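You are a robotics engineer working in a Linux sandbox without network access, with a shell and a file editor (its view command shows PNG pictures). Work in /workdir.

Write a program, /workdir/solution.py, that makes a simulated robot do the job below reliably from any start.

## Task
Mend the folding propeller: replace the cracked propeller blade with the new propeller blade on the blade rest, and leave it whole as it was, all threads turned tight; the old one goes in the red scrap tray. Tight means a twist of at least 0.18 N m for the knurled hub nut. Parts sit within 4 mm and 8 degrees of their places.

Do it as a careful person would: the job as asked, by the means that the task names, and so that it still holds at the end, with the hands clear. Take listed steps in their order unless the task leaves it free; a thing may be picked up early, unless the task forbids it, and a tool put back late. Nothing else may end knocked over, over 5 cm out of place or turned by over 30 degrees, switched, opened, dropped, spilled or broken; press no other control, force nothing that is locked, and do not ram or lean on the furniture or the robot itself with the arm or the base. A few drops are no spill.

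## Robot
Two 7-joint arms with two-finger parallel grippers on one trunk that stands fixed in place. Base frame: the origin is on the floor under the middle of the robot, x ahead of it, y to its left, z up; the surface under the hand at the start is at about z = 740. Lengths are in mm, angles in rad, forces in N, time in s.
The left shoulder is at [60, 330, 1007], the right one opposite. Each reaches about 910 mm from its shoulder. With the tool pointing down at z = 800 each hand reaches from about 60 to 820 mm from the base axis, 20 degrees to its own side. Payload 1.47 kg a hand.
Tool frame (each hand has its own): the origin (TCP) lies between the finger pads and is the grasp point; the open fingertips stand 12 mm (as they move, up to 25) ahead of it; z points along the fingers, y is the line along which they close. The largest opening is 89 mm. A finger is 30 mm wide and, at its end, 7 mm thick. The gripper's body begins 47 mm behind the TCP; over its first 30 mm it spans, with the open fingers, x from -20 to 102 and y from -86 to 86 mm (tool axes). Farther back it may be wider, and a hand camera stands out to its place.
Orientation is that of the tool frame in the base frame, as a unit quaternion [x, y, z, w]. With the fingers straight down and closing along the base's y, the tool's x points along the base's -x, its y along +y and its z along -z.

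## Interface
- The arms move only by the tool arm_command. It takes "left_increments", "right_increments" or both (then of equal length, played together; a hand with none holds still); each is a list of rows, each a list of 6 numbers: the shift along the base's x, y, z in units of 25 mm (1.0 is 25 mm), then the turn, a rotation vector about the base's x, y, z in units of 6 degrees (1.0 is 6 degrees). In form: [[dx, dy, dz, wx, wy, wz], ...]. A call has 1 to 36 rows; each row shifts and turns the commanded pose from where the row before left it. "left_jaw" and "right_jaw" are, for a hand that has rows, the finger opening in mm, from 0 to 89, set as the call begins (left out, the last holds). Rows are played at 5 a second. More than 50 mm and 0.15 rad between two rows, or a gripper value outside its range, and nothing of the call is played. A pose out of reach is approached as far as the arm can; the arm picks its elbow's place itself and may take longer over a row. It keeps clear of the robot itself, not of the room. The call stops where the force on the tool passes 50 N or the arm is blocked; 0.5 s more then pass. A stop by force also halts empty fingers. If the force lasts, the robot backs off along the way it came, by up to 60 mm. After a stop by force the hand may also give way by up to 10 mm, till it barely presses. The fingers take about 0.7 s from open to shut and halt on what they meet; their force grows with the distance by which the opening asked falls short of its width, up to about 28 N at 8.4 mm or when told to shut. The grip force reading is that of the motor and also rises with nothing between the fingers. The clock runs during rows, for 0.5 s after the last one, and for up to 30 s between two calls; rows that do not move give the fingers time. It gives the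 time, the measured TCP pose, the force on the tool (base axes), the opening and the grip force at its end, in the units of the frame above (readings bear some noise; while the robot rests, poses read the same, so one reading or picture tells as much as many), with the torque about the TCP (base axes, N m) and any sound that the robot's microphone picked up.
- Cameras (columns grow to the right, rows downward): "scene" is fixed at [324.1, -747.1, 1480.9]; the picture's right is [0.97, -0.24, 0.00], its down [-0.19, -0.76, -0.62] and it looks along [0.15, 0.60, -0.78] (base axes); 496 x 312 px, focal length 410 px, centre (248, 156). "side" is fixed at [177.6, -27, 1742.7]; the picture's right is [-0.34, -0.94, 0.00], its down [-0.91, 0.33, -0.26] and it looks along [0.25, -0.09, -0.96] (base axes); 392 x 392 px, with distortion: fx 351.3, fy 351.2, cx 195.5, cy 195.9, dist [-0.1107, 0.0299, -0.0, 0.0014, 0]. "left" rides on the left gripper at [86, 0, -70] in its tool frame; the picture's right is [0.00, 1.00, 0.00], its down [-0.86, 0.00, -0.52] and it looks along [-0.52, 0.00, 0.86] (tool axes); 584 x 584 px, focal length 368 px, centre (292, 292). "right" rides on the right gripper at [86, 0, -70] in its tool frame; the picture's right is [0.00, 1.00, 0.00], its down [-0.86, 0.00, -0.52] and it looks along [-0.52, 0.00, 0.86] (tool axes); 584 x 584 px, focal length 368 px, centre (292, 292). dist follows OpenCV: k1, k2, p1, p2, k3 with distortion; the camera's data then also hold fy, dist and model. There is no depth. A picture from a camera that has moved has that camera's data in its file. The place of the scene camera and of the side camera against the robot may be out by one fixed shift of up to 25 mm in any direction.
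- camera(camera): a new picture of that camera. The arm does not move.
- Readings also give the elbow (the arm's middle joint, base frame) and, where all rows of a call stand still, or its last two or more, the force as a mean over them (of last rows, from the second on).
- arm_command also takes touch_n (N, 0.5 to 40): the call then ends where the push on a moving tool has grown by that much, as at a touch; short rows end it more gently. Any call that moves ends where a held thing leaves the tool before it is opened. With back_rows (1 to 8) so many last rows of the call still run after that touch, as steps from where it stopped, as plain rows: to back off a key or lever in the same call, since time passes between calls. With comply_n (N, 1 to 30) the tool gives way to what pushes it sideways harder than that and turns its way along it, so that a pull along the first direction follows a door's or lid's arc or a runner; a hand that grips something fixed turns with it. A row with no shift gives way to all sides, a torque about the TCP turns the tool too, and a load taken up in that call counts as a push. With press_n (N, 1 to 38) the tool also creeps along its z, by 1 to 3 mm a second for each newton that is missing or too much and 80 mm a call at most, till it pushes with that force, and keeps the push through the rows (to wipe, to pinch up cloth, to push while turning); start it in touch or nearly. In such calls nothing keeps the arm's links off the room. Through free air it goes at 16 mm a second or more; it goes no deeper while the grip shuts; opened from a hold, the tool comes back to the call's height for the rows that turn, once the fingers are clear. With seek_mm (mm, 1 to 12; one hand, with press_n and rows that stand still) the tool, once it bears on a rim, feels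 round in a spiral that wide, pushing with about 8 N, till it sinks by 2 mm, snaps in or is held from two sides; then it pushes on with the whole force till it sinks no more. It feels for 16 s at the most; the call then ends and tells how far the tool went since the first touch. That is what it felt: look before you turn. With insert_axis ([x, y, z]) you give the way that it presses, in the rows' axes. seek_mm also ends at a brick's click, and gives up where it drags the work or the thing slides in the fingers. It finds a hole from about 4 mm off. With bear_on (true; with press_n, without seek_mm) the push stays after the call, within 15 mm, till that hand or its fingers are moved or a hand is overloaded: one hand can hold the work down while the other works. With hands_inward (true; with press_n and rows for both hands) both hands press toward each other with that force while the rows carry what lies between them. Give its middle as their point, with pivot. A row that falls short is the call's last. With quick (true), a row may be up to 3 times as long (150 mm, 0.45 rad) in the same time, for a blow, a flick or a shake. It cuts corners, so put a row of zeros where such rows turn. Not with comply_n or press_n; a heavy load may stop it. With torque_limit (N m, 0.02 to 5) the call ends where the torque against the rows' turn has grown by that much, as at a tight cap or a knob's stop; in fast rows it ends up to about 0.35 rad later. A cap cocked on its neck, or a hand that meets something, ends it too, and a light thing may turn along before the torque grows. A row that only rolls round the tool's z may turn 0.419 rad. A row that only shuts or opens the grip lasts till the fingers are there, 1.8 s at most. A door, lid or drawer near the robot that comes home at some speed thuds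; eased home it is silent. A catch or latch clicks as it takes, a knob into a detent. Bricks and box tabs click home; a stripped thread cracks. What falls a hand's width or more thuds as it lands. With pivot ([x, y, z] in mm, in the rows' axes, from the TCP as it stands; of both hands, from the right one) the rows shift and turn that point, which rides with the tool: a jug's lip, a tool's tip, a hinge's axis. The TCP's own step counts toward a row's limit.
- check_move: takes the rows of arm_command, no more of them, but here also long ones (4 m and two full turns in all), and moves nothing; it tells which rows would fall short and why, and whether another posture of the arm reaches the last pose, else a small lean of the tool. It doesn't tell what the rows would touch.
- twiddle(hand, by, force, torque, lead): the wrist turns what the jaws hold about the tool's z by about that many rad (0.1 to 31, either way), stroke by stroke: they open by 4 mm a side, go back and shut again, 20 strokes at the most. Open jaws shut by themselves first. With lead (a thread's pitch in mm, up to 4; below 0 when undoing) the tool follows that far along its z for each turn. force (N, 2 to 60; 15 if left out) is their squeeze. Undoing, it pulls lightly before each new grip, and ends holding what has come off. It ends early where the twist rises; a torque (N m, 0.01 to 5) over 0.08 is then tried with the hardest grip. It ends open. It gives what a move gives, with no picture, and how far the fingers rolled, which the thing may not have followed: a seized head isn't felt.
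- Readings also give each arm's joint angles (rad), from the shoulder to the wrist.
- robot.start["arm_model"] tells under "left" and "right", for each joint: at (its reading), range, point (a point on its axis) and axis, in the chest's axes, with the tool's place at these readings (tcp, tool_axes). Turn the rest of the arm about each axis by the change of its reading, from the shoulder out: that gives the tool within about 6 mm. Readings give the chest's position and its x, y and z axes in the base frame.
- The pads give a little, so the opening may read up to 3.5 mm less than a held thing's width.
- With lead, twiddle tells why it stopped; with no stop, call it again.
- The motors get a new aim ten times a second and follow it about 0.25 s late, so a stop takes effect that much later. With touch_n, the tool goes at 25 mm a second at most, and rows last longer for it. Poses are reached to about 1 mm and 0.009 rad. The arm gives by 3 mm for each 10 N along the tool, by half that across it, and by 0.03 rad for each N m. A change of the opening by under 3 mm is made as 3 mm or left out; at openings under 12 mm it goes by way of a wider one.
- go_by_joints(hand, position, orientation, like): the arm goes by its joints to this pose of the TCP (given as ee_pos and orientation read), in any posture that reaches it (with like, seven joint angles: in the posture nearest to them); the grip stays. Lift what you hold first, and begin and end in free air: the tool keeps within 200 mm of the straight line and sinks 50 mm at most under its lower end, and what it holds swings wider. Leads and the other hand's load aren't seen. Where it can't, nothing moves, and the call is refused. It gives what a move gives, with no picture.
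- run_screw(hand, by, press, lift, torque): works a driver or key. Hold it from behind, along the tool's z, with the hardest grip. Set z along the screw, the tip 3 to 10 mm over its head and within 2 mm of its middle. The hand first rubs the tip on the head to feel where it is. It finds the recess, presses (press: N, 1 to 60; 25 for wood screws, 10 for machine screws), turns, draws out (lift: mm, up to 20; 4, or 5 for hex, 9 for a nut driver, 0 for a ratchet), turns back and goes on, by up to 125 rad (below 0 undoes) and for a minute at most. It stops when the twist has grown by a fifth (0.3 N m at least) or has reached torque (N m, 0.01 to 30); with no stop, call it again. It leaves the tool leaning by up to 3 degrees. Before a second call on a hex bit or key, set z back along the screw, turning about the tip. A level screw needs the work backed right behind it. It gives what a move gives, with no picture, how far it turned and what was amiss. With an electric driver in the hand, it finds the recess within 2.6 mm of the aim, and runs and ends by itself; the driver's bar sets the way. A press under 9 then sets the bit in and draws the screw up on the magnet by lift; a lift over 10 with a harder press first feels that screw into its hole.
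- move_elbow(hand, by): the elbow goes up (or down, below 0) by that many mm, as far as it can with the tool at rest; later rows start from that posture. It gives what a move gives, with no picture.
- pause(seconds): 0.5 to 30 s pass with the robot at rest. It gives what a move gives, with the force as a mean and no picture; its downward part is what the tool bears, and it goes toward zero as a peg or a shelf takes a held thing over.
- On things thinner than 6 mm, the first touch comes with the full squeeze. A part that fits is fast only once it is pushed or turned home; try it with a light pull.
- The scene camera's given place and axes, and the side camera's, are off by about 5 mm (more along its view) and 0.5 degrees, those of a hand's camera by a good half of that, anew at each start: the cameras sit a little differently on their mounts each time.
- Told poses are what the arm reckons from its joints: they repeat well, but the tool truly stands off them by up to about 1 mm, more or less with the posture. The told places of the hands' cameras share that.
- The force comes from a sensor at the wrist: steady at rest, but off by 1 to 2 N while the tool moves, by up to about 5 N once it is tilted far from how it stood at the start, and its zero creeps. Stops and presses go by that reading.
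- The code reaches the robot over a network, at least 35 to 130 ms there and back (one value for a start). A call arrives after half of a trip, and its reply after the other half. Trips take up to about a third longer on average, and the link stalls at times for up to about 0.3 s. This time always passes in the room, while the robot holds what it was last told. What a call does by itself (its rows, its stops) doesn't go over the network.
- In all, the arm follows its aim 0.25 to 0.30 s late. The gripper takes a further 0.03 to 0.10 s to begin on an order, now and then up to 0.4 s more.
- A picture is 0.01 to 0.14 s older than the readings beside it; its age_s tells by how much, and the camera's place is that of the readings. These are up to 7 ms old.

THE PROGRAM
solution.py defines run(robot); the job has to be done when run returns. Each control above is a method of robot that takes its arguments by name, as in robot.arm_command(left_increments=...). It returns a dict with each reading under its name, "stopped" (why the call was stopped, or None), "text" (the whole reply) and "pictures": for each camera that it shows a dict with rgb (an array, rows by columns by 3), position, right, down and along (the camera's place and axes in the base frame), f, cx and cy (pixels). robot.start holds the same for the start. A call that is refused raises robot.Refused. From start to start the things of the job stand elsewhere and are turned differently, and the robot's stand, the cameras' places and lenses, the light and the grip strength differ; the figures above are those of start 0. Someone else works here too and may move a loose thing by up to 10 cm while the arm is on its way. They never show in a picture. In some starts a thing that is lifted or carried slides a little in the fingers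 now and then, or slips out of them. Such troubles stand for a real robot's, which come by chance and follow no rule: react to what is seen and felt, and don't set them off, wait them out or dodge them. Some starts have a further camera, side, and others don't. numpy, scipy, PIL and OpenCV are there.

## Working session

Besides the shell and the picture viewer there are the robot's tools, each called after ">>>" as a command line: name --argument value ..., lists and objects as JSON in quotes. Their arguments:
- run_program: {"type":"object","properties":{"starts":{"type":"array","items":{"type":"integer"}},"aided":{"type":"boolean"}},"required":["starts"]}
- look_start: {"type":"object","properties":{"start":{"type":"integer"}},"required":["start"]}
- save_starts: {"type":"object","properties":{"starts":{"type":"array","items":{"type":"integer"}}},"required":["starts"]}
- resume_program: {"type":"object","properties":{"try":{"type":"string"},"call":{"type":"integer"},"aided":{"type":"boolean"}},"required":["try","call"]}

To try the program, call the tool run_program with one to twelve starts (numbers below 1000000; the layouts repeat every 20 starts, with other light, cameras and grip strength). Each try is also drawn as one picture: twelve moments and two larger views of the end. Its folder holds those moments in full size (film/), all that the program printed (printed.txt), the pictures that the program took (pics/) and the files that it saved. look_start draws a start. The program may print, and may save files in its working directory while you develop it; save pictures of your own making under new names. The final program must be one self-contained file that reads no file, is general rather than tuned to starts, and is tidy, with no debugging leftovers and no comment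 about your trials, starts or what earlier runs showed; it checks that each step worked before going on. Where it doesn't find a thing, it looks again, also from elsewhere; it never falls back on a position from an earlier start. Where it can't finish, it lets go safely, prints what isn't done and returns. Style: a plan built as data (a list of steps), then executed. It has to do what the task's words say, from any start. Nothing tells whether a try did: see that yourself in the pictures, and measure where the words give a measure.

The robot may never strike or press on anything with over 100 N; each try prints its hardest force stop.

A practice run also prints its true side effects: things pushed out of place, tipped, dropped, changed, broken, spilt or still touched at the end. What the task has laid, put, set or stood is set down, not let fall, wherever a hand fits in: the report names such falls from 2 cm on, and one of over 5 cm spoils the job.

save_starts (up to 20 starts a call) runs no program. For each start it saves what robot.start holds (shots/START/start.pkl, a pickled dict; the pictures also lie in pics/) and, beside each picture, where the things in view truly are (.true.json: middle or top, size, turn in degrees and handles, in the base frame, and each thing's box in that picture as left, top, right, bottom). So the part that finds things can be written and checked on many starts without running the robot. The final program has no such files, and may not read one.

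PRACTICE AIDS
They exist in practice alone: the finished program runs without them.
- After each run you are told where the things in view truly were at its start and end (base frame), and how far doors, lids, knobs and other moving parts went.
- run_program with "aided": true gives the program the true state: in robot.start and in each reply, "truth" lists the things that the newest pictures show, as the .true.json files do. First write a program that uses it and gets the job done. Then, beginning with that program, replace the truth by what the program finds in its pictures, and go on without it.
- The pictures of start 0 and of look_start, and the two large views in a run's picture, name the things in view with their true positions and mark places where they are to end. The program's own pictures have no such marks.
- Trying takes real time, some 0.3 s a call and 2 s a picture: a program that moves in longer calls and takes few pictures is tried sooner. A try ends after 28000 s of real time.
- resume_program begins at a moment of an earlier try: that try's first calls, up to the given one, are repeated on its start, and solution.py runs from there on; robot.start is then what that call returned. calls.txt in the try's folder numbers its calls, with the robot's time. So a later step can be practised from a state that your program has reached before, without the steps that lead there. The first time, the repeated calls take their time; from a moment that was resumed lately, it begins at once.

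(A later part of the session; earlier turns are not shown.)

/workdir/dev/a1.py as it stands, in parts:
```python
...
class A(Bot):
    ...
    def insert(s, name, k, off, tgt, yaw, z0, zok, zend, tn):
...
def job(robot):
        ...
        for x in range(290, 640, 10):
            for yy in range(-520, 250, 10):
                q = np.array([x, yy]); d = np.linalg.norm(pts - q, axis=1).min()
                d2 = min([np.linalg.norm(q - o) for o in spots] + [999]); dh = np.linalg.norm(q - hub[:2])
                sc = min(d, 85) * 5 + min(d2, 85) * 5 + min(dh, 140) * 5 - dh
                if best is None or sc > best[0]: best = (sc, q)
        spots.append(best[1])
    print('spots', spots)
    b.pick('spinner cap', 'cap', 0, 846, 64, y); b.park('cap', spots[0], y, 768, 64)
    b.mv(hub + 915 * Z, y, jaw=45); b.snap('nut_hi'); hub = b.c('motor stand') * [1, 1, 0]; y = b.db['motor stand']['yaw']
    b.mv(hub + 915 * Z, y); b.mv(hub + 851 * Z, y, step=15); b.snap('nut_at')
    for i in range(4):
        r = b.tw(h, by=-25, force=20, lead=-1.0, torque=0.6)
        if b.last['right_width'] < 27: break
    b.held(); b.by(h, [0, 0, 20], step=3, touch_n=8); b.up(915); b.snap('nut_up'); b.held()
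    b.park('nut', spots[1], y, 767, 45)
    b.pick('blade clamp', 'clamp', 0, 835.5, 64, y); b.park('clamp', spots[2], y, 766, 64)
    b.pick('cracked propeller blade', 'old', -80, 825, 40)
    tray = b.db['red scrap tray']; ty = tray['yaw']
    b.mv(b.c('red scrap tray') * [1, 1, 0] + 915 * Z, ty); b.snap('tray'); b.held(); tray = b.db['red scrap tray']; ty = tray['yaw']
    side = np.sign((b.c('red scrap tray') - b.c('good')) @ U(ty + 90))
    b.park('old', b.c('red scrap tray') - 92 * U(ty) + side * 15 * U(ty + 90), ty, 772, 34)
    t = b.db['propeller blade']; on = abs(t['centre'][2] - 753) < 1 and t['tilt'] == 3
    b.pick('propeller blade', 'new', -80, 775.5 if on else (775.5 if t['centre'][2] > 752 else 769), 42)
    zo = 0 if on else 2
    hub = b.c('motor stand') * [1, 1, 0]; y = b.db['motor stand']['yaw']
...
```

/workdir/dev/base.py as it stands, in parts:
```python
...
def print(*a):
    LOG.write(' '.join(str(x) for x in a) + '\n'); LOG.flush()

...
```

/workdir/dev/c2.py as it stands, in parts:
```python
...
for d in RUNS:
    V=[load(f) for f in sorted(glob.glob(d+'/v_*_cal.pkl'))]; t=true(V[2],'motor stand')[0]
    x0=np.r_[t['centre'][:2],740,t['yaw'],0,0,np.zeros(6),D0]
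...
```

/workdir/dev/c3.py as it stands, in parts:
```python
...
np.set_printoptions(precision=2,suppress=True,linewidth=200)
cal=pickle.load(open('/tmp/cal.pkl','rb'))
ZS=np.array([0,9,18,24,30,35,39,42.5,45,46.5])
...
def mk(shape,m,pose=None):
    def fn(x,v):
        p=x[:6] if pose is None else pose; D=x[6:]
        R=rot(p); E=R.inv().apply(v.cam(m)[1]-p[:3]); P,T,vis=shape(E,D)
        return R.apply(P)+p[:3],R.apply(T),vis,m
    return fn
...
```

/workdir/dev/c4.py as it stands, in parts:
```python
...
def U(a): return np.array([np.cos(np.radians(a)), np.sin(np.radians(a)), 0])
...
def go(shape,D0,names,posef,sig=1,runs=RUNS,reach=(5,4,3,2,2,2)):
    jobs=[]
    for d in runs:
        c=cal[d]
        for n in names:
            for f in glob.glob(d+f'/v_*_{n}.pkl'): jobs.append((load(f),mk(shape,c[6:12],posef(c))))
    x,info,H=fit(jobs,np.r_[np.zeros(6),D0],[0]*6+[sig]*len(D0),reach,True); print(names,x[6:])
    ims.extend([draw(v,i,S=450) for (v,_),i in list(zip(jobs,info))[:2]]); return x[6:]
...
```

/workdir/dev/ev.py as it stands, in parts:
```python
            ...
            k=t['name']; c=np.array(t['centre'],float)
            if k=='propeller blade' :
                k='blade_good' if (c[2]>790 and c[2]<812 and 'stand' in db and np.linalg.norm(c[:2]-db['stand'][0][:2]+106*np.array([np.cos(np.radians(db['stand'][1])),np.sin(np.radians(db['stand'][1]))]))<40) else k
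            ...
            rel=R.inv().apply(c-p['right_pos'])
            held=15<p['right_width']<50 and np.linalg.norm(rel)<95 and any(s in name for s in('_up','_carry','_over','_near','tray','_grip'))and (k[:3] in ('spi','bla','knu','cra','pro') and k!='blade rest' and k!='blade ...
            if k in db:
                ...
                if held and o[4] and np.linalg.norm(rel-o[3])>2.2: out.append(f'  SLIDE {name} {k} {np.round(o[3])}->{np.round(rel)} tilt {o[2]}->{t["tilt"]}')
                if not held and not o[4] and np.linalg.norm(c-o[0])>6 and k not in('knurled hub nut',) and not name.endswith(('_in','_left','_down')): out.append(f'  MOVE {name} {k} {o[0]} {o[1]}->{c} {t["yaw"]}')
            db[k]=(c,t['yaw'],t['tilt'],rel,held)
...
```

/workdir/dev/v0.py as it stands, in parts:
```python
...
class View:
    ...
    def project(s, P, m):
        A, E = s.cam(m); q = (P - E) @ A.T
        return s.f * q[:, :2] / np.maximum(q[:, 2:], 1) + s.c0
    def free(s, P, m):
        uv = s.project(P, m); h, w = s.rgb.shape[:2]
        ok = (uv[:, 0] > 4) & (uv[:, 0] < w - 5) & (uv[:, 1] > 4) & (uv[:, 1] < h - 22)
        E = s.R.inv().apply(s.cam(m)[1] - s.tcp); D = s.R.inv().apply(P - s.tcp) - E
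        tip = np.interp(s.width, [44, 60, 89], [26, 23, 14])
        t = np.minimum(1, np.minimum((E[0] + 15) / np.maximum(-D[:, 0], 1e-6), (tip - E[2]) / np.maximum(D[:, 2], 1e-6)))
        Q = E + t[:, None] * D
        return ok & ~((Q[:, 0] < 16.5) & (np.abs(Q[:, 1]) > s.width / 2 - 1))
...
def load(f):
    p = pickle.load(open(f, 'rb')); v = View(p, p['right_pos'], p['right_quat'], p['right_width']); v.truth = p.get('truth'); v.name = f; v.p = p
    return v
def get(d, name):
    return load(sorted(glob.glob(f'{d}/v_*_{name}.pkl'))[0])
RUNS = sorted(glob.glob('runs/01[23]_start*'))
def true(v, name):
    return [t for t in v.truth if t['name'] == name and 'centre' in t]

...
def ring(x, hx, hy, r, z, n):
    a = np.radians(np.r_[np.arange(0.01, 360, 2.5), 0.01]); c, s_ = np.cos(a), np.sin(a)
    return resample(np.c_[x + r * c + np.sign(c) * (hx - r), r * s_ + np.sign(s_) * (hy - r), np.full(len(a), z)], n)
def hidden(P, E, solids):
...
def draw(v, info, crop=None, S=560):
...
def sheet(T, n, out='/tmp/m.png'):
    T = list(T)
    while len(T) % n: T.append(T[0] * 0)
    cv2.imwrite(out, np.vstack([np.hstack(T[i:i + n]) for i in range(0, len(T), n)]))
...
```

View /tmp/m.png

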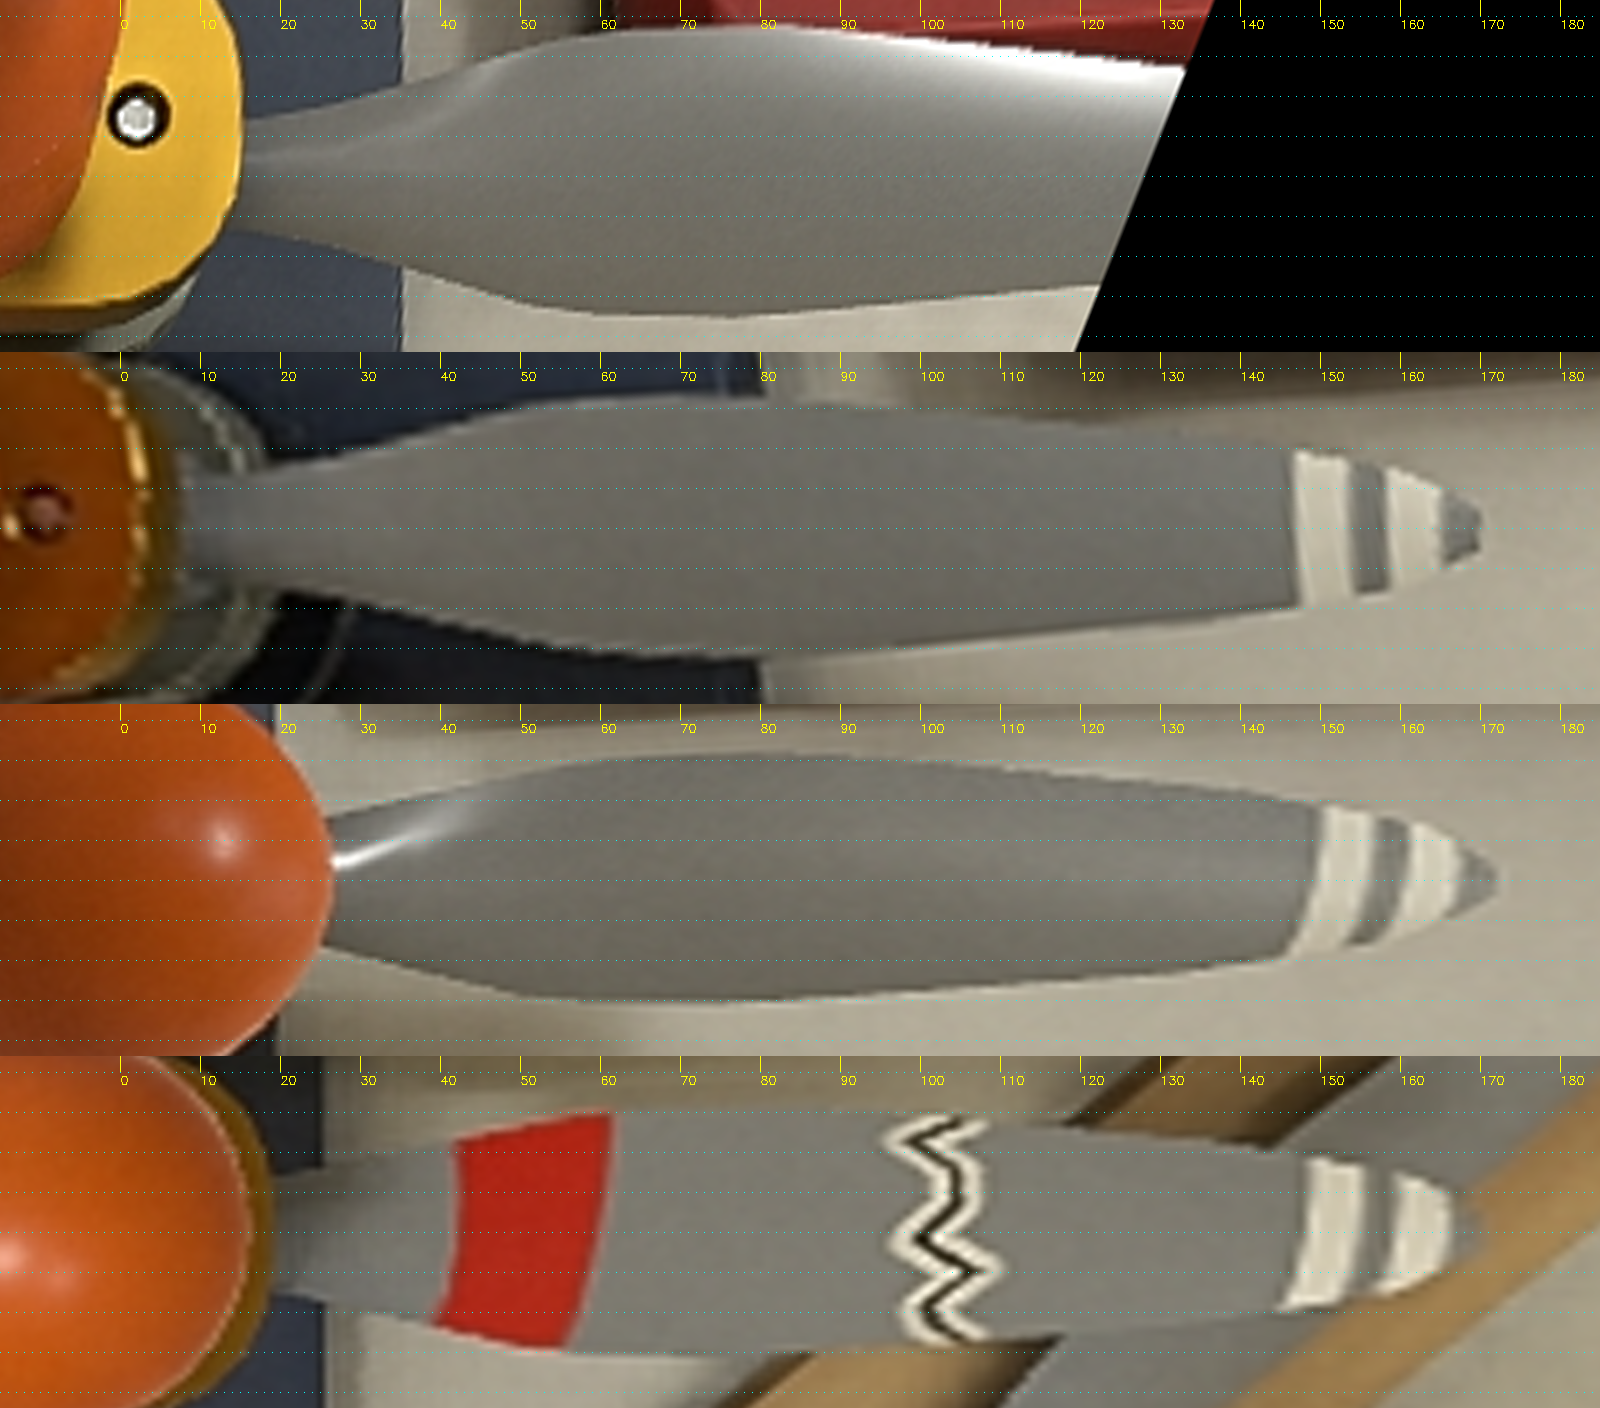

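```bash
cd /workdir; cat > dev/c6.py <<'EOF'
import sys; sys.path.insert(0,'dev')
from c4 import *
S=np.array([14,24,38,52,66,85,115,147,160,170.])
def blade(E,D):
    w,h=np.array(D[:10]),np.array(D[10:20]); st=D[20:24]; z0=D[24]
    s=np.linspace(15,168,50); out=[]
    for sg in (1,-1):
        f=lambda s: np.c_[s,sg*np.interp(s,S,w),z0+sg*np.interp(s,S,h)]
        T=f(s+.5)-f(s-.5); out.append((f(s),T))
    for a in st:
        k=np.linspace(-.7,.7,5); d=np.array([0,np.interp(a,S,w),np.interp(a,S,h)])
        out.append((np.array([a,0,z0+D[25]])+k[:,None]*d,np.tile(d/np.linalg.norm(d),(5,1))))
    P,T=cat(*out); return P,T,~hidden(P,E,[(-27,39,22,18,12,20),(-27,22,22,22,20,55),(-27,14,14,14,55,67)])
D0=np.r_[[7,8.3,12,14.4,15.4,15.2,13,9.8,7.3,2],[0,1,3,4,4,4,3,2,1,0],147,154,158.5,165.5,6,0.5]
x=go(blade,D0,['cal','ov1','nut_hi'],lambda c:np.r_[c[:2]-27*U(c[3])[:2],798,c[3]+180,0,0],runs=RUNS[:10],reach=(3,2,2,2))
print(x[:10],x[10:20],x[20:])
def tray(E,D):
    hx,hy,r,z=D; P,T=ring(0,hx,hy,r,z,100); return P,T,np.ones(100,bool)
out=[]
for d in RUNS:
    c=cal[d]; V=[get(d,n) for n in ('ov1','ov2','tray')]; t=true(V[1],'red scrap tray')[0]
    x0=np.r_[t['centre'][:2],740,t['yaw'],0,0,120,50,8,29]
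    x,info,H=fit([(v,mk(tray,c[6:12])) for v in V],x0,[2,2,0,1,0,0,1,1,3,2],(4,3,2,2),True); out.append(x-x0)
    if len(ims)<8: ims+=[draw(v,i,S=450) for v,i in list(zip(V,info))[1:]]
print(np.mean(out,0),np.std(out,0)); sheet(ims,4)
EOF
python dev/c6.py
```

```text
['cal', 'ov1', 'nut_hi'] [  6.61   7.99  11.23  14.39  15.47  15.39  13.11   9.97   7.35   2.72   0.2    0.61   1.89   4.27   5.33   5.1    3.52   1.82   1.1    0.25 147.1  153.87 158.45 164.98   6.05   0.83]
[ 6.61  7.99 11.23 14.39 15.47 15.39 13.11  9.97  7.35  2.72] [0.2  0.61 1.89 4.27 5.33 5.1  3.52 1.82 1.1  0.25] [147.1  153.87 158.45 164.98   6.05   0.83]
[ 0.08 -0.81  0.    0.1   0.    0.   -0.71  0.06  2.   -0.18] [0.79 1.6  0.   0.26 0.   0.   0.76 0.63 0.96 2.83]
```

View /tmp/m.png

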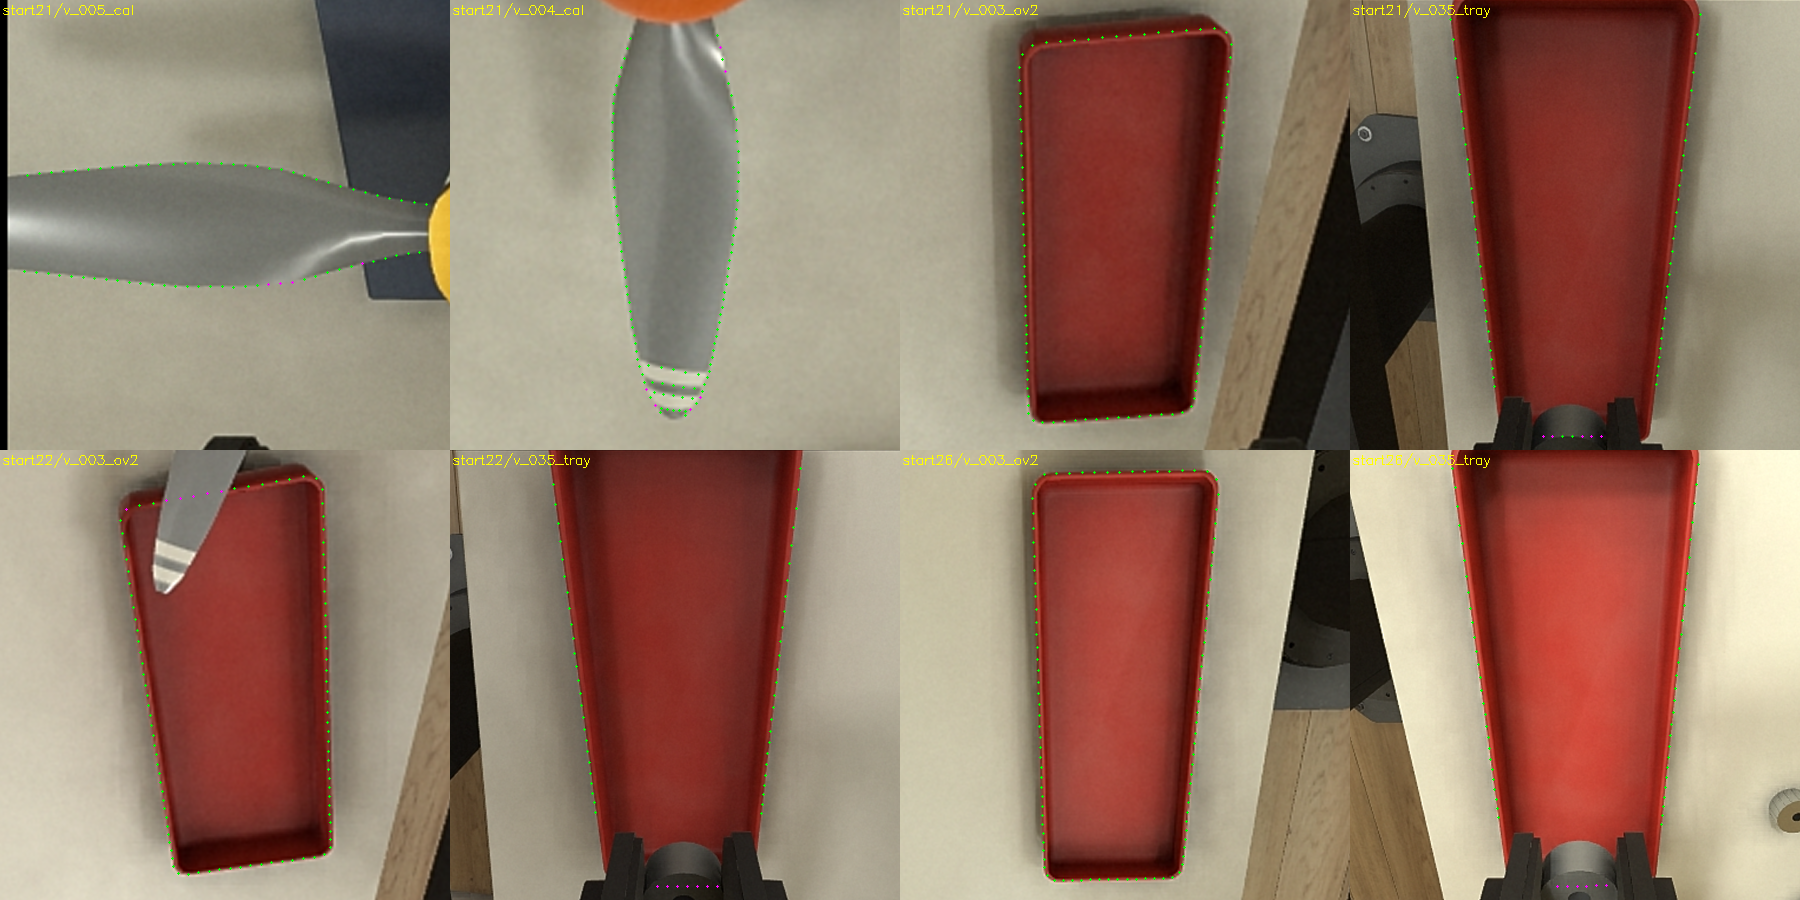

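```bash
cd /workdir; cat > dev/c7.py <<'EOF'
import sys; sys.path.insert(0,'dev')
from v0 import *
import matplotlib; matplotlib.use('Agg'); import matplotlib.pyplot as plt
cal=pickle.load(open('/tmp/cal.pkl','rb'))
rng=np.random.default_rng(0)
def samp(v,m,t,hx,hy,z,x0=0,y0=0,n=30):
    P=np.c_[x0+rng.uniform(-hx,hx,n),y0+rng.uniform(-hy,hy,n),np.zeros(n)]
    P=Rot.from_euler('z',t['yaw'],degrees=True).apply(P)+[*t['centre'][:2],z]
    ok=v.free(P,m); uv=v.project(P[ok],m).round().astype(int)
    return cv2.GaussianBlur(v.rgb,(0,0),1.0)[uv[:,1],uv[:,0]].astype(float)
def white(v):
    im=cv2.GaussianBlur(v.rgb,(0,0),1.0)[:340].reshape(-1,3).astype(float); s=im.sum(1)
    pale=(im.min(1)>0.65*im.max(1))&(s>np.percentile(s,40))&(im.max(1)<250); return np.median(im[pale],0)
D={}
for d in RUNS:
    m=cal[d][6:12]; W=white(get(d,'ov1')); print(d,W,[np.round(white(get(d,n))/W,2) for n in('ov0','ov2','new_hi','nut_hi')])
    def add(k,v,c): 
        w=white(v); D.setdefault(k,[]).append(np.log((c+8)/(W/W[1]*w[1]+8)))
    for n in ['ov0','ov1','ov2','new_hi','new_lo','clamp2_hi','nut2_hi','cap2_hi','cap_left','clamp_left','nut_left']:
        try: v=get(d,n)
        except IndexError: continue
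        for t in v.truth:
            if 'centre' not in t: continue
            k=t['name']; z=t['centre'][2]
            if k=='motor stand' and n[:2]=='ov':
                for sx in(-1,1):
                    for sy in(-1,1): add('base',v,samp(v,m,t,10,6,752,65*sx,44*sy,8))
                if n=='ov1':
                    for a in range(5): add('table',v,samp(v,m,{'yaw':0,'centre':[t['centre'][0]+130,t['centre'][1]]},30,150,740))
            if k=='red scrap tray' and n=='ov2': add('tray',v,samp(v,m,t,110,40,760))
            if k=='spinner cap': add('cap',v,samp(v,m,t,13,13,z))
            if k=='blade clamp' and 0<z<760: add('clamp',v,samp(v,m,t,30,15,748))
            if k=='knurled hub nut' and z<760: add('nut',v,samp(v,m,t,2,7,755,7))
            if k=='propeller blade' and z<780: add('blade',v,samp(v,m,t,45,9,754,10))
            if k=='blade rest' and n=='new_hi': add('rest',v,samp(v,m,t,100,3,748,0,24))
            if k=='cracked propeller blade' and n[:2]=='ov' : add('band',v,samp(v,m,t,4,8,805,-30))
fig,ax=plt.subplots(1,2,figsize=(18,9))
for k,c in D.items():
    c=np.concatenate(c); ax[0].scatter(c[:,0]-c[:,1],c[:,2]-c[:,1],s=3,label=k); ax[1].scatter(c[:,1],c[:,2]-c[:,0],s=3,label=k)
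ax[0].legend(markerscale=5); ax[0].grid(); ax[1].grid(); plt.tight_layout(); plt.savefig('/tmp/m.png',dpi=90)
EOF
python dev/c7.py
```

```text
Traceback (most recent call last):
  File "/workdir/dev/c7.py", line 3, in <module>
    import matplotlib; matplotlib.use('Agg'); import matplotlib.pyplot as plt
    ^^^^^^^^^^^^^^^^^
ModuleNotFoundError: No module named 'matplotlib'
```

View /tmp/m.png

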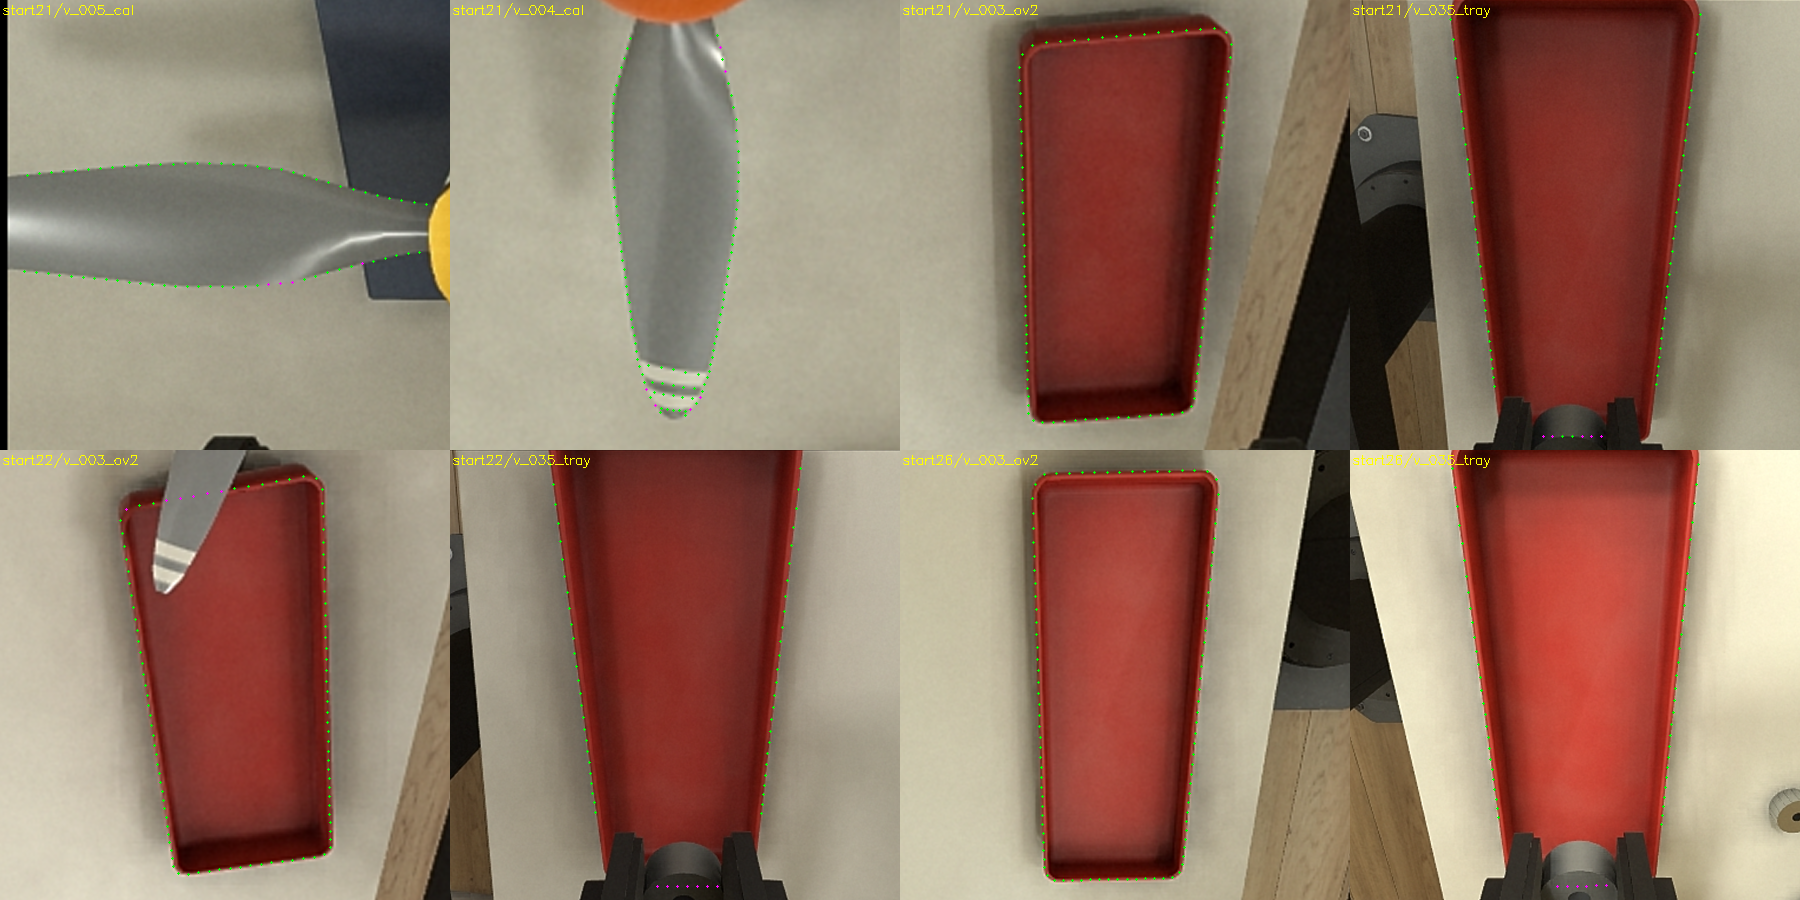

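```bash
cd /workdir; python - <<'EOF'
s=open('dev/c7.py').read()
s=s.replace("import matplotlib; matplotlib.use('Agg'); import matplotlib.pyplot as plt\n","")
s=s[:s.index('fig,ax')]+'''
im=np.full((800,1500,3),255,np.uint8)
cols=[(255,0,0),(0,160,0),(0,0,255),(0,140,255),(200,0,200),(0,0,0),(200,200,0),(120,120,120),(100,60,160)]
A=lambda a,b:(int(150+a*280),int(200-b*280)); B=lambda g,b:(int(1300+g*200),int(200-b*280))
for t in np.arange(-2,2.1,.5):
    cv2.line(im,A(t,-2),A(t,1),(220,220,220)) if -.6<t else 0; cv2.line(im,A(-.5,t),(1500,A(0,t)[1]),(220,220,220)); cv2.putText(im,str(t),A(-.5,t),0,.5,0); cv2.putText(im,str(t),A(t,.6),0,.5,0) if t>-.6 else 0
    if t<1: cv2.line(im,B(t,-2),B(t,1),(220,220,220)); cv2.putText(im,str(t),B(t,.6),0,.5,0)
for i,((k,c),col) in enumerate(zip(D.items(),cols)):
    c=np.concatenate(c); cv2.putText(im,k,(20,500+25*i),0,.8,col,2)
    for r,g,b in c[::2]: cv2.circle(im,A(r-g,b-g),1,col,-1); cv2.circle(im,B(g,b-g),1,col,-1)
    print(k,'a',np.percentile(c[:,0]-c[:,1],[5,50,95]).round(2),'b',np.percentile(c[:,2]-c[:,1],[5,50,95]).round(2),'g',np.percentile(c[:,1],[5,50,95]).round(2))
cv2.imwrite('/tmp/m.png',im)
'''
open('dev/c7.py','w').write(s)
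EOF
python dev/c7.py
```

```text
runs/012_start21 [185. 180. 156.] [array([0.83, 0.81, 0.79]), array([0.94, 0.94, 0.94]), array([0.77, 0.76, 0.73]), array([0.86, 0.86, 0.86])]
runs/012_start22 [176. 168. 148.] [array([0.88, 0.86, 0.82]), array([1.06, 1.06, 1.07]), array([0.87, 0.86, 0.83]), array([0.93, 0.93, 0.93])]
runs/012_start26 [216. 207. 176.] [array([1.05, 1.04, 1.03]), array([0.9 , 0.91, 0.92]), array([0.92, 0.91, 0.9 ]), array([0.99, 0.99, 0.99])]
runs/012_start29 [186. 182. 156.] [array([0.84, 0.82, 0.79]), array([1.08, 1.09, 1.1 ]), array([0.9 , 0.89, 0.87]), array([0.95, 0.95, 0.94])]
runs/013_start23 [187. 181. 163.] [array([0.96, 0.96, 0.94]), array([1.08, 1.08, 1.08]), array([0.89, 0.88, 0.87]), array([0.91, 0.91, 0.9 ])]
runs/013_start24 [175. 168. 148.] [array([0.94, 0.94, 0.93]), array([1.11, 1.11, 1.11]), array([0.86, 0.85, 0.83]), array([0.94, 0.92, 0.91])]
runs/013_start25 [204. 214. 198.] [array([0.88, 0.87, 0.85]), array([1.08, 1.08, 1.09]), array([1.02, 1.01, 0.99]), array([0.89, 0.89, 0.88])]
runs/013_start27 [165.  167.  148.5] [array([0.95, 0.94, 0.92]), array([1.11, 1.11, 1.12]), array([0.95, 0.94, 0.91]), array([0.99, 0.99, 0.99])]
runs/013_start28 [202. 193. 169.] [array([0.91, 0.9 , 0.89]), array([1.03, 1.03, 1.04]), array([0.79, 0.78, 0.76]), array([0.8 , 0.79, 0.78])]
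runs/013_start30 [160. 155. 135.] [array([0.98, 0.96, 0.93]), array([1.1, 1.1, 1.1]), array([1.04, 1.03, 1.02]), array([1.02, 1.01, 1.01])]
runs/013_start31 [172. 167. 150.] [array([0.92, 0.91, 0.88]), array([0.98, 0.99, 0.99]), array([0.93, 0.92, 0.89]), array([1.05, 1.04, 1.04])]
runs/013_start32 [231. 224. 203.] [array([0.84, 0.83, 0.81]), array([0.99, 0.99, 1.  ]), array([0.85, 0.84, 0.82]), array([0.84, 0.83, 0.82])]
runs/013_start33 [206. 194. 170.] [array([0.89, 0.89, 0.88]), array([1.04, 1.05, 1.05]), array([0.93, 0.93, 0.92]), array([0.97, 0.97, 0.97])]
runs/013_start34 [213. 218. 196.] [array([0.87, 0.86, 0.85]), array([1.02, 1.02, 1.03]), array([0.95, 0.94, 0.93]), array([1.  , 1.  , 1.01])]
runs/013_start36 [172. 169. 153.] [array([0.94, 0.93, 0.9 ]), array([1.  , 1.01, 1.01]), array([0.95, 0.95, 0.93]), array([0.85, 0.85, 0.84])]
runs/013_start38 [177. 173. 146.] [array([0.96, 0.95, 0.92]), array([1.06, 1.06, 1.06]), array([0.94, 0.94, 0.92]), array([0.91, 0.91, 0.9 ])]
base a [-0.18 -0.11  0.43] b [-0.16  0.25  0.31] g [-1.39 -1.1  -0.69]
blade a [-0.03 -0.01  0.03] b [-0.06  0.02  0.05] g [-0.53 -0.34 -0.2 ]
cap a [0.53 0.69 0.74] b [-1.15 -0.82 -0.33] g [-0.93 -0.61 -0.36]
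band a [0.91 1.29 1.45] b [-0.38 -0.28 -0.05] g [-1.45 -1.34 -0.99]
table a [-0.01  0.    0.02] b [-0.03 -0.    0.01] g [-0.34 -0.05  0.07]
tray a [0.66 0.81 0.97] b [-0.08 -0.01  0.03] g [-1.75 -1.13 -0.72]
clamp a [0.17 0.35 0.4 ] b [-1.67 -1.38 -0.3 ] g [-1.16 -0.77 -0.33]
nut a [0.02 0.07 0.1 ] b [-0.27 -0.16 -0.03] g [-0.71 -0.55 -0.23]
rest a [0.15 0.19 0.22] b [-0.38 -0.33 -0.3 ] g [-0.49 -0.34 -0.2 ]
```

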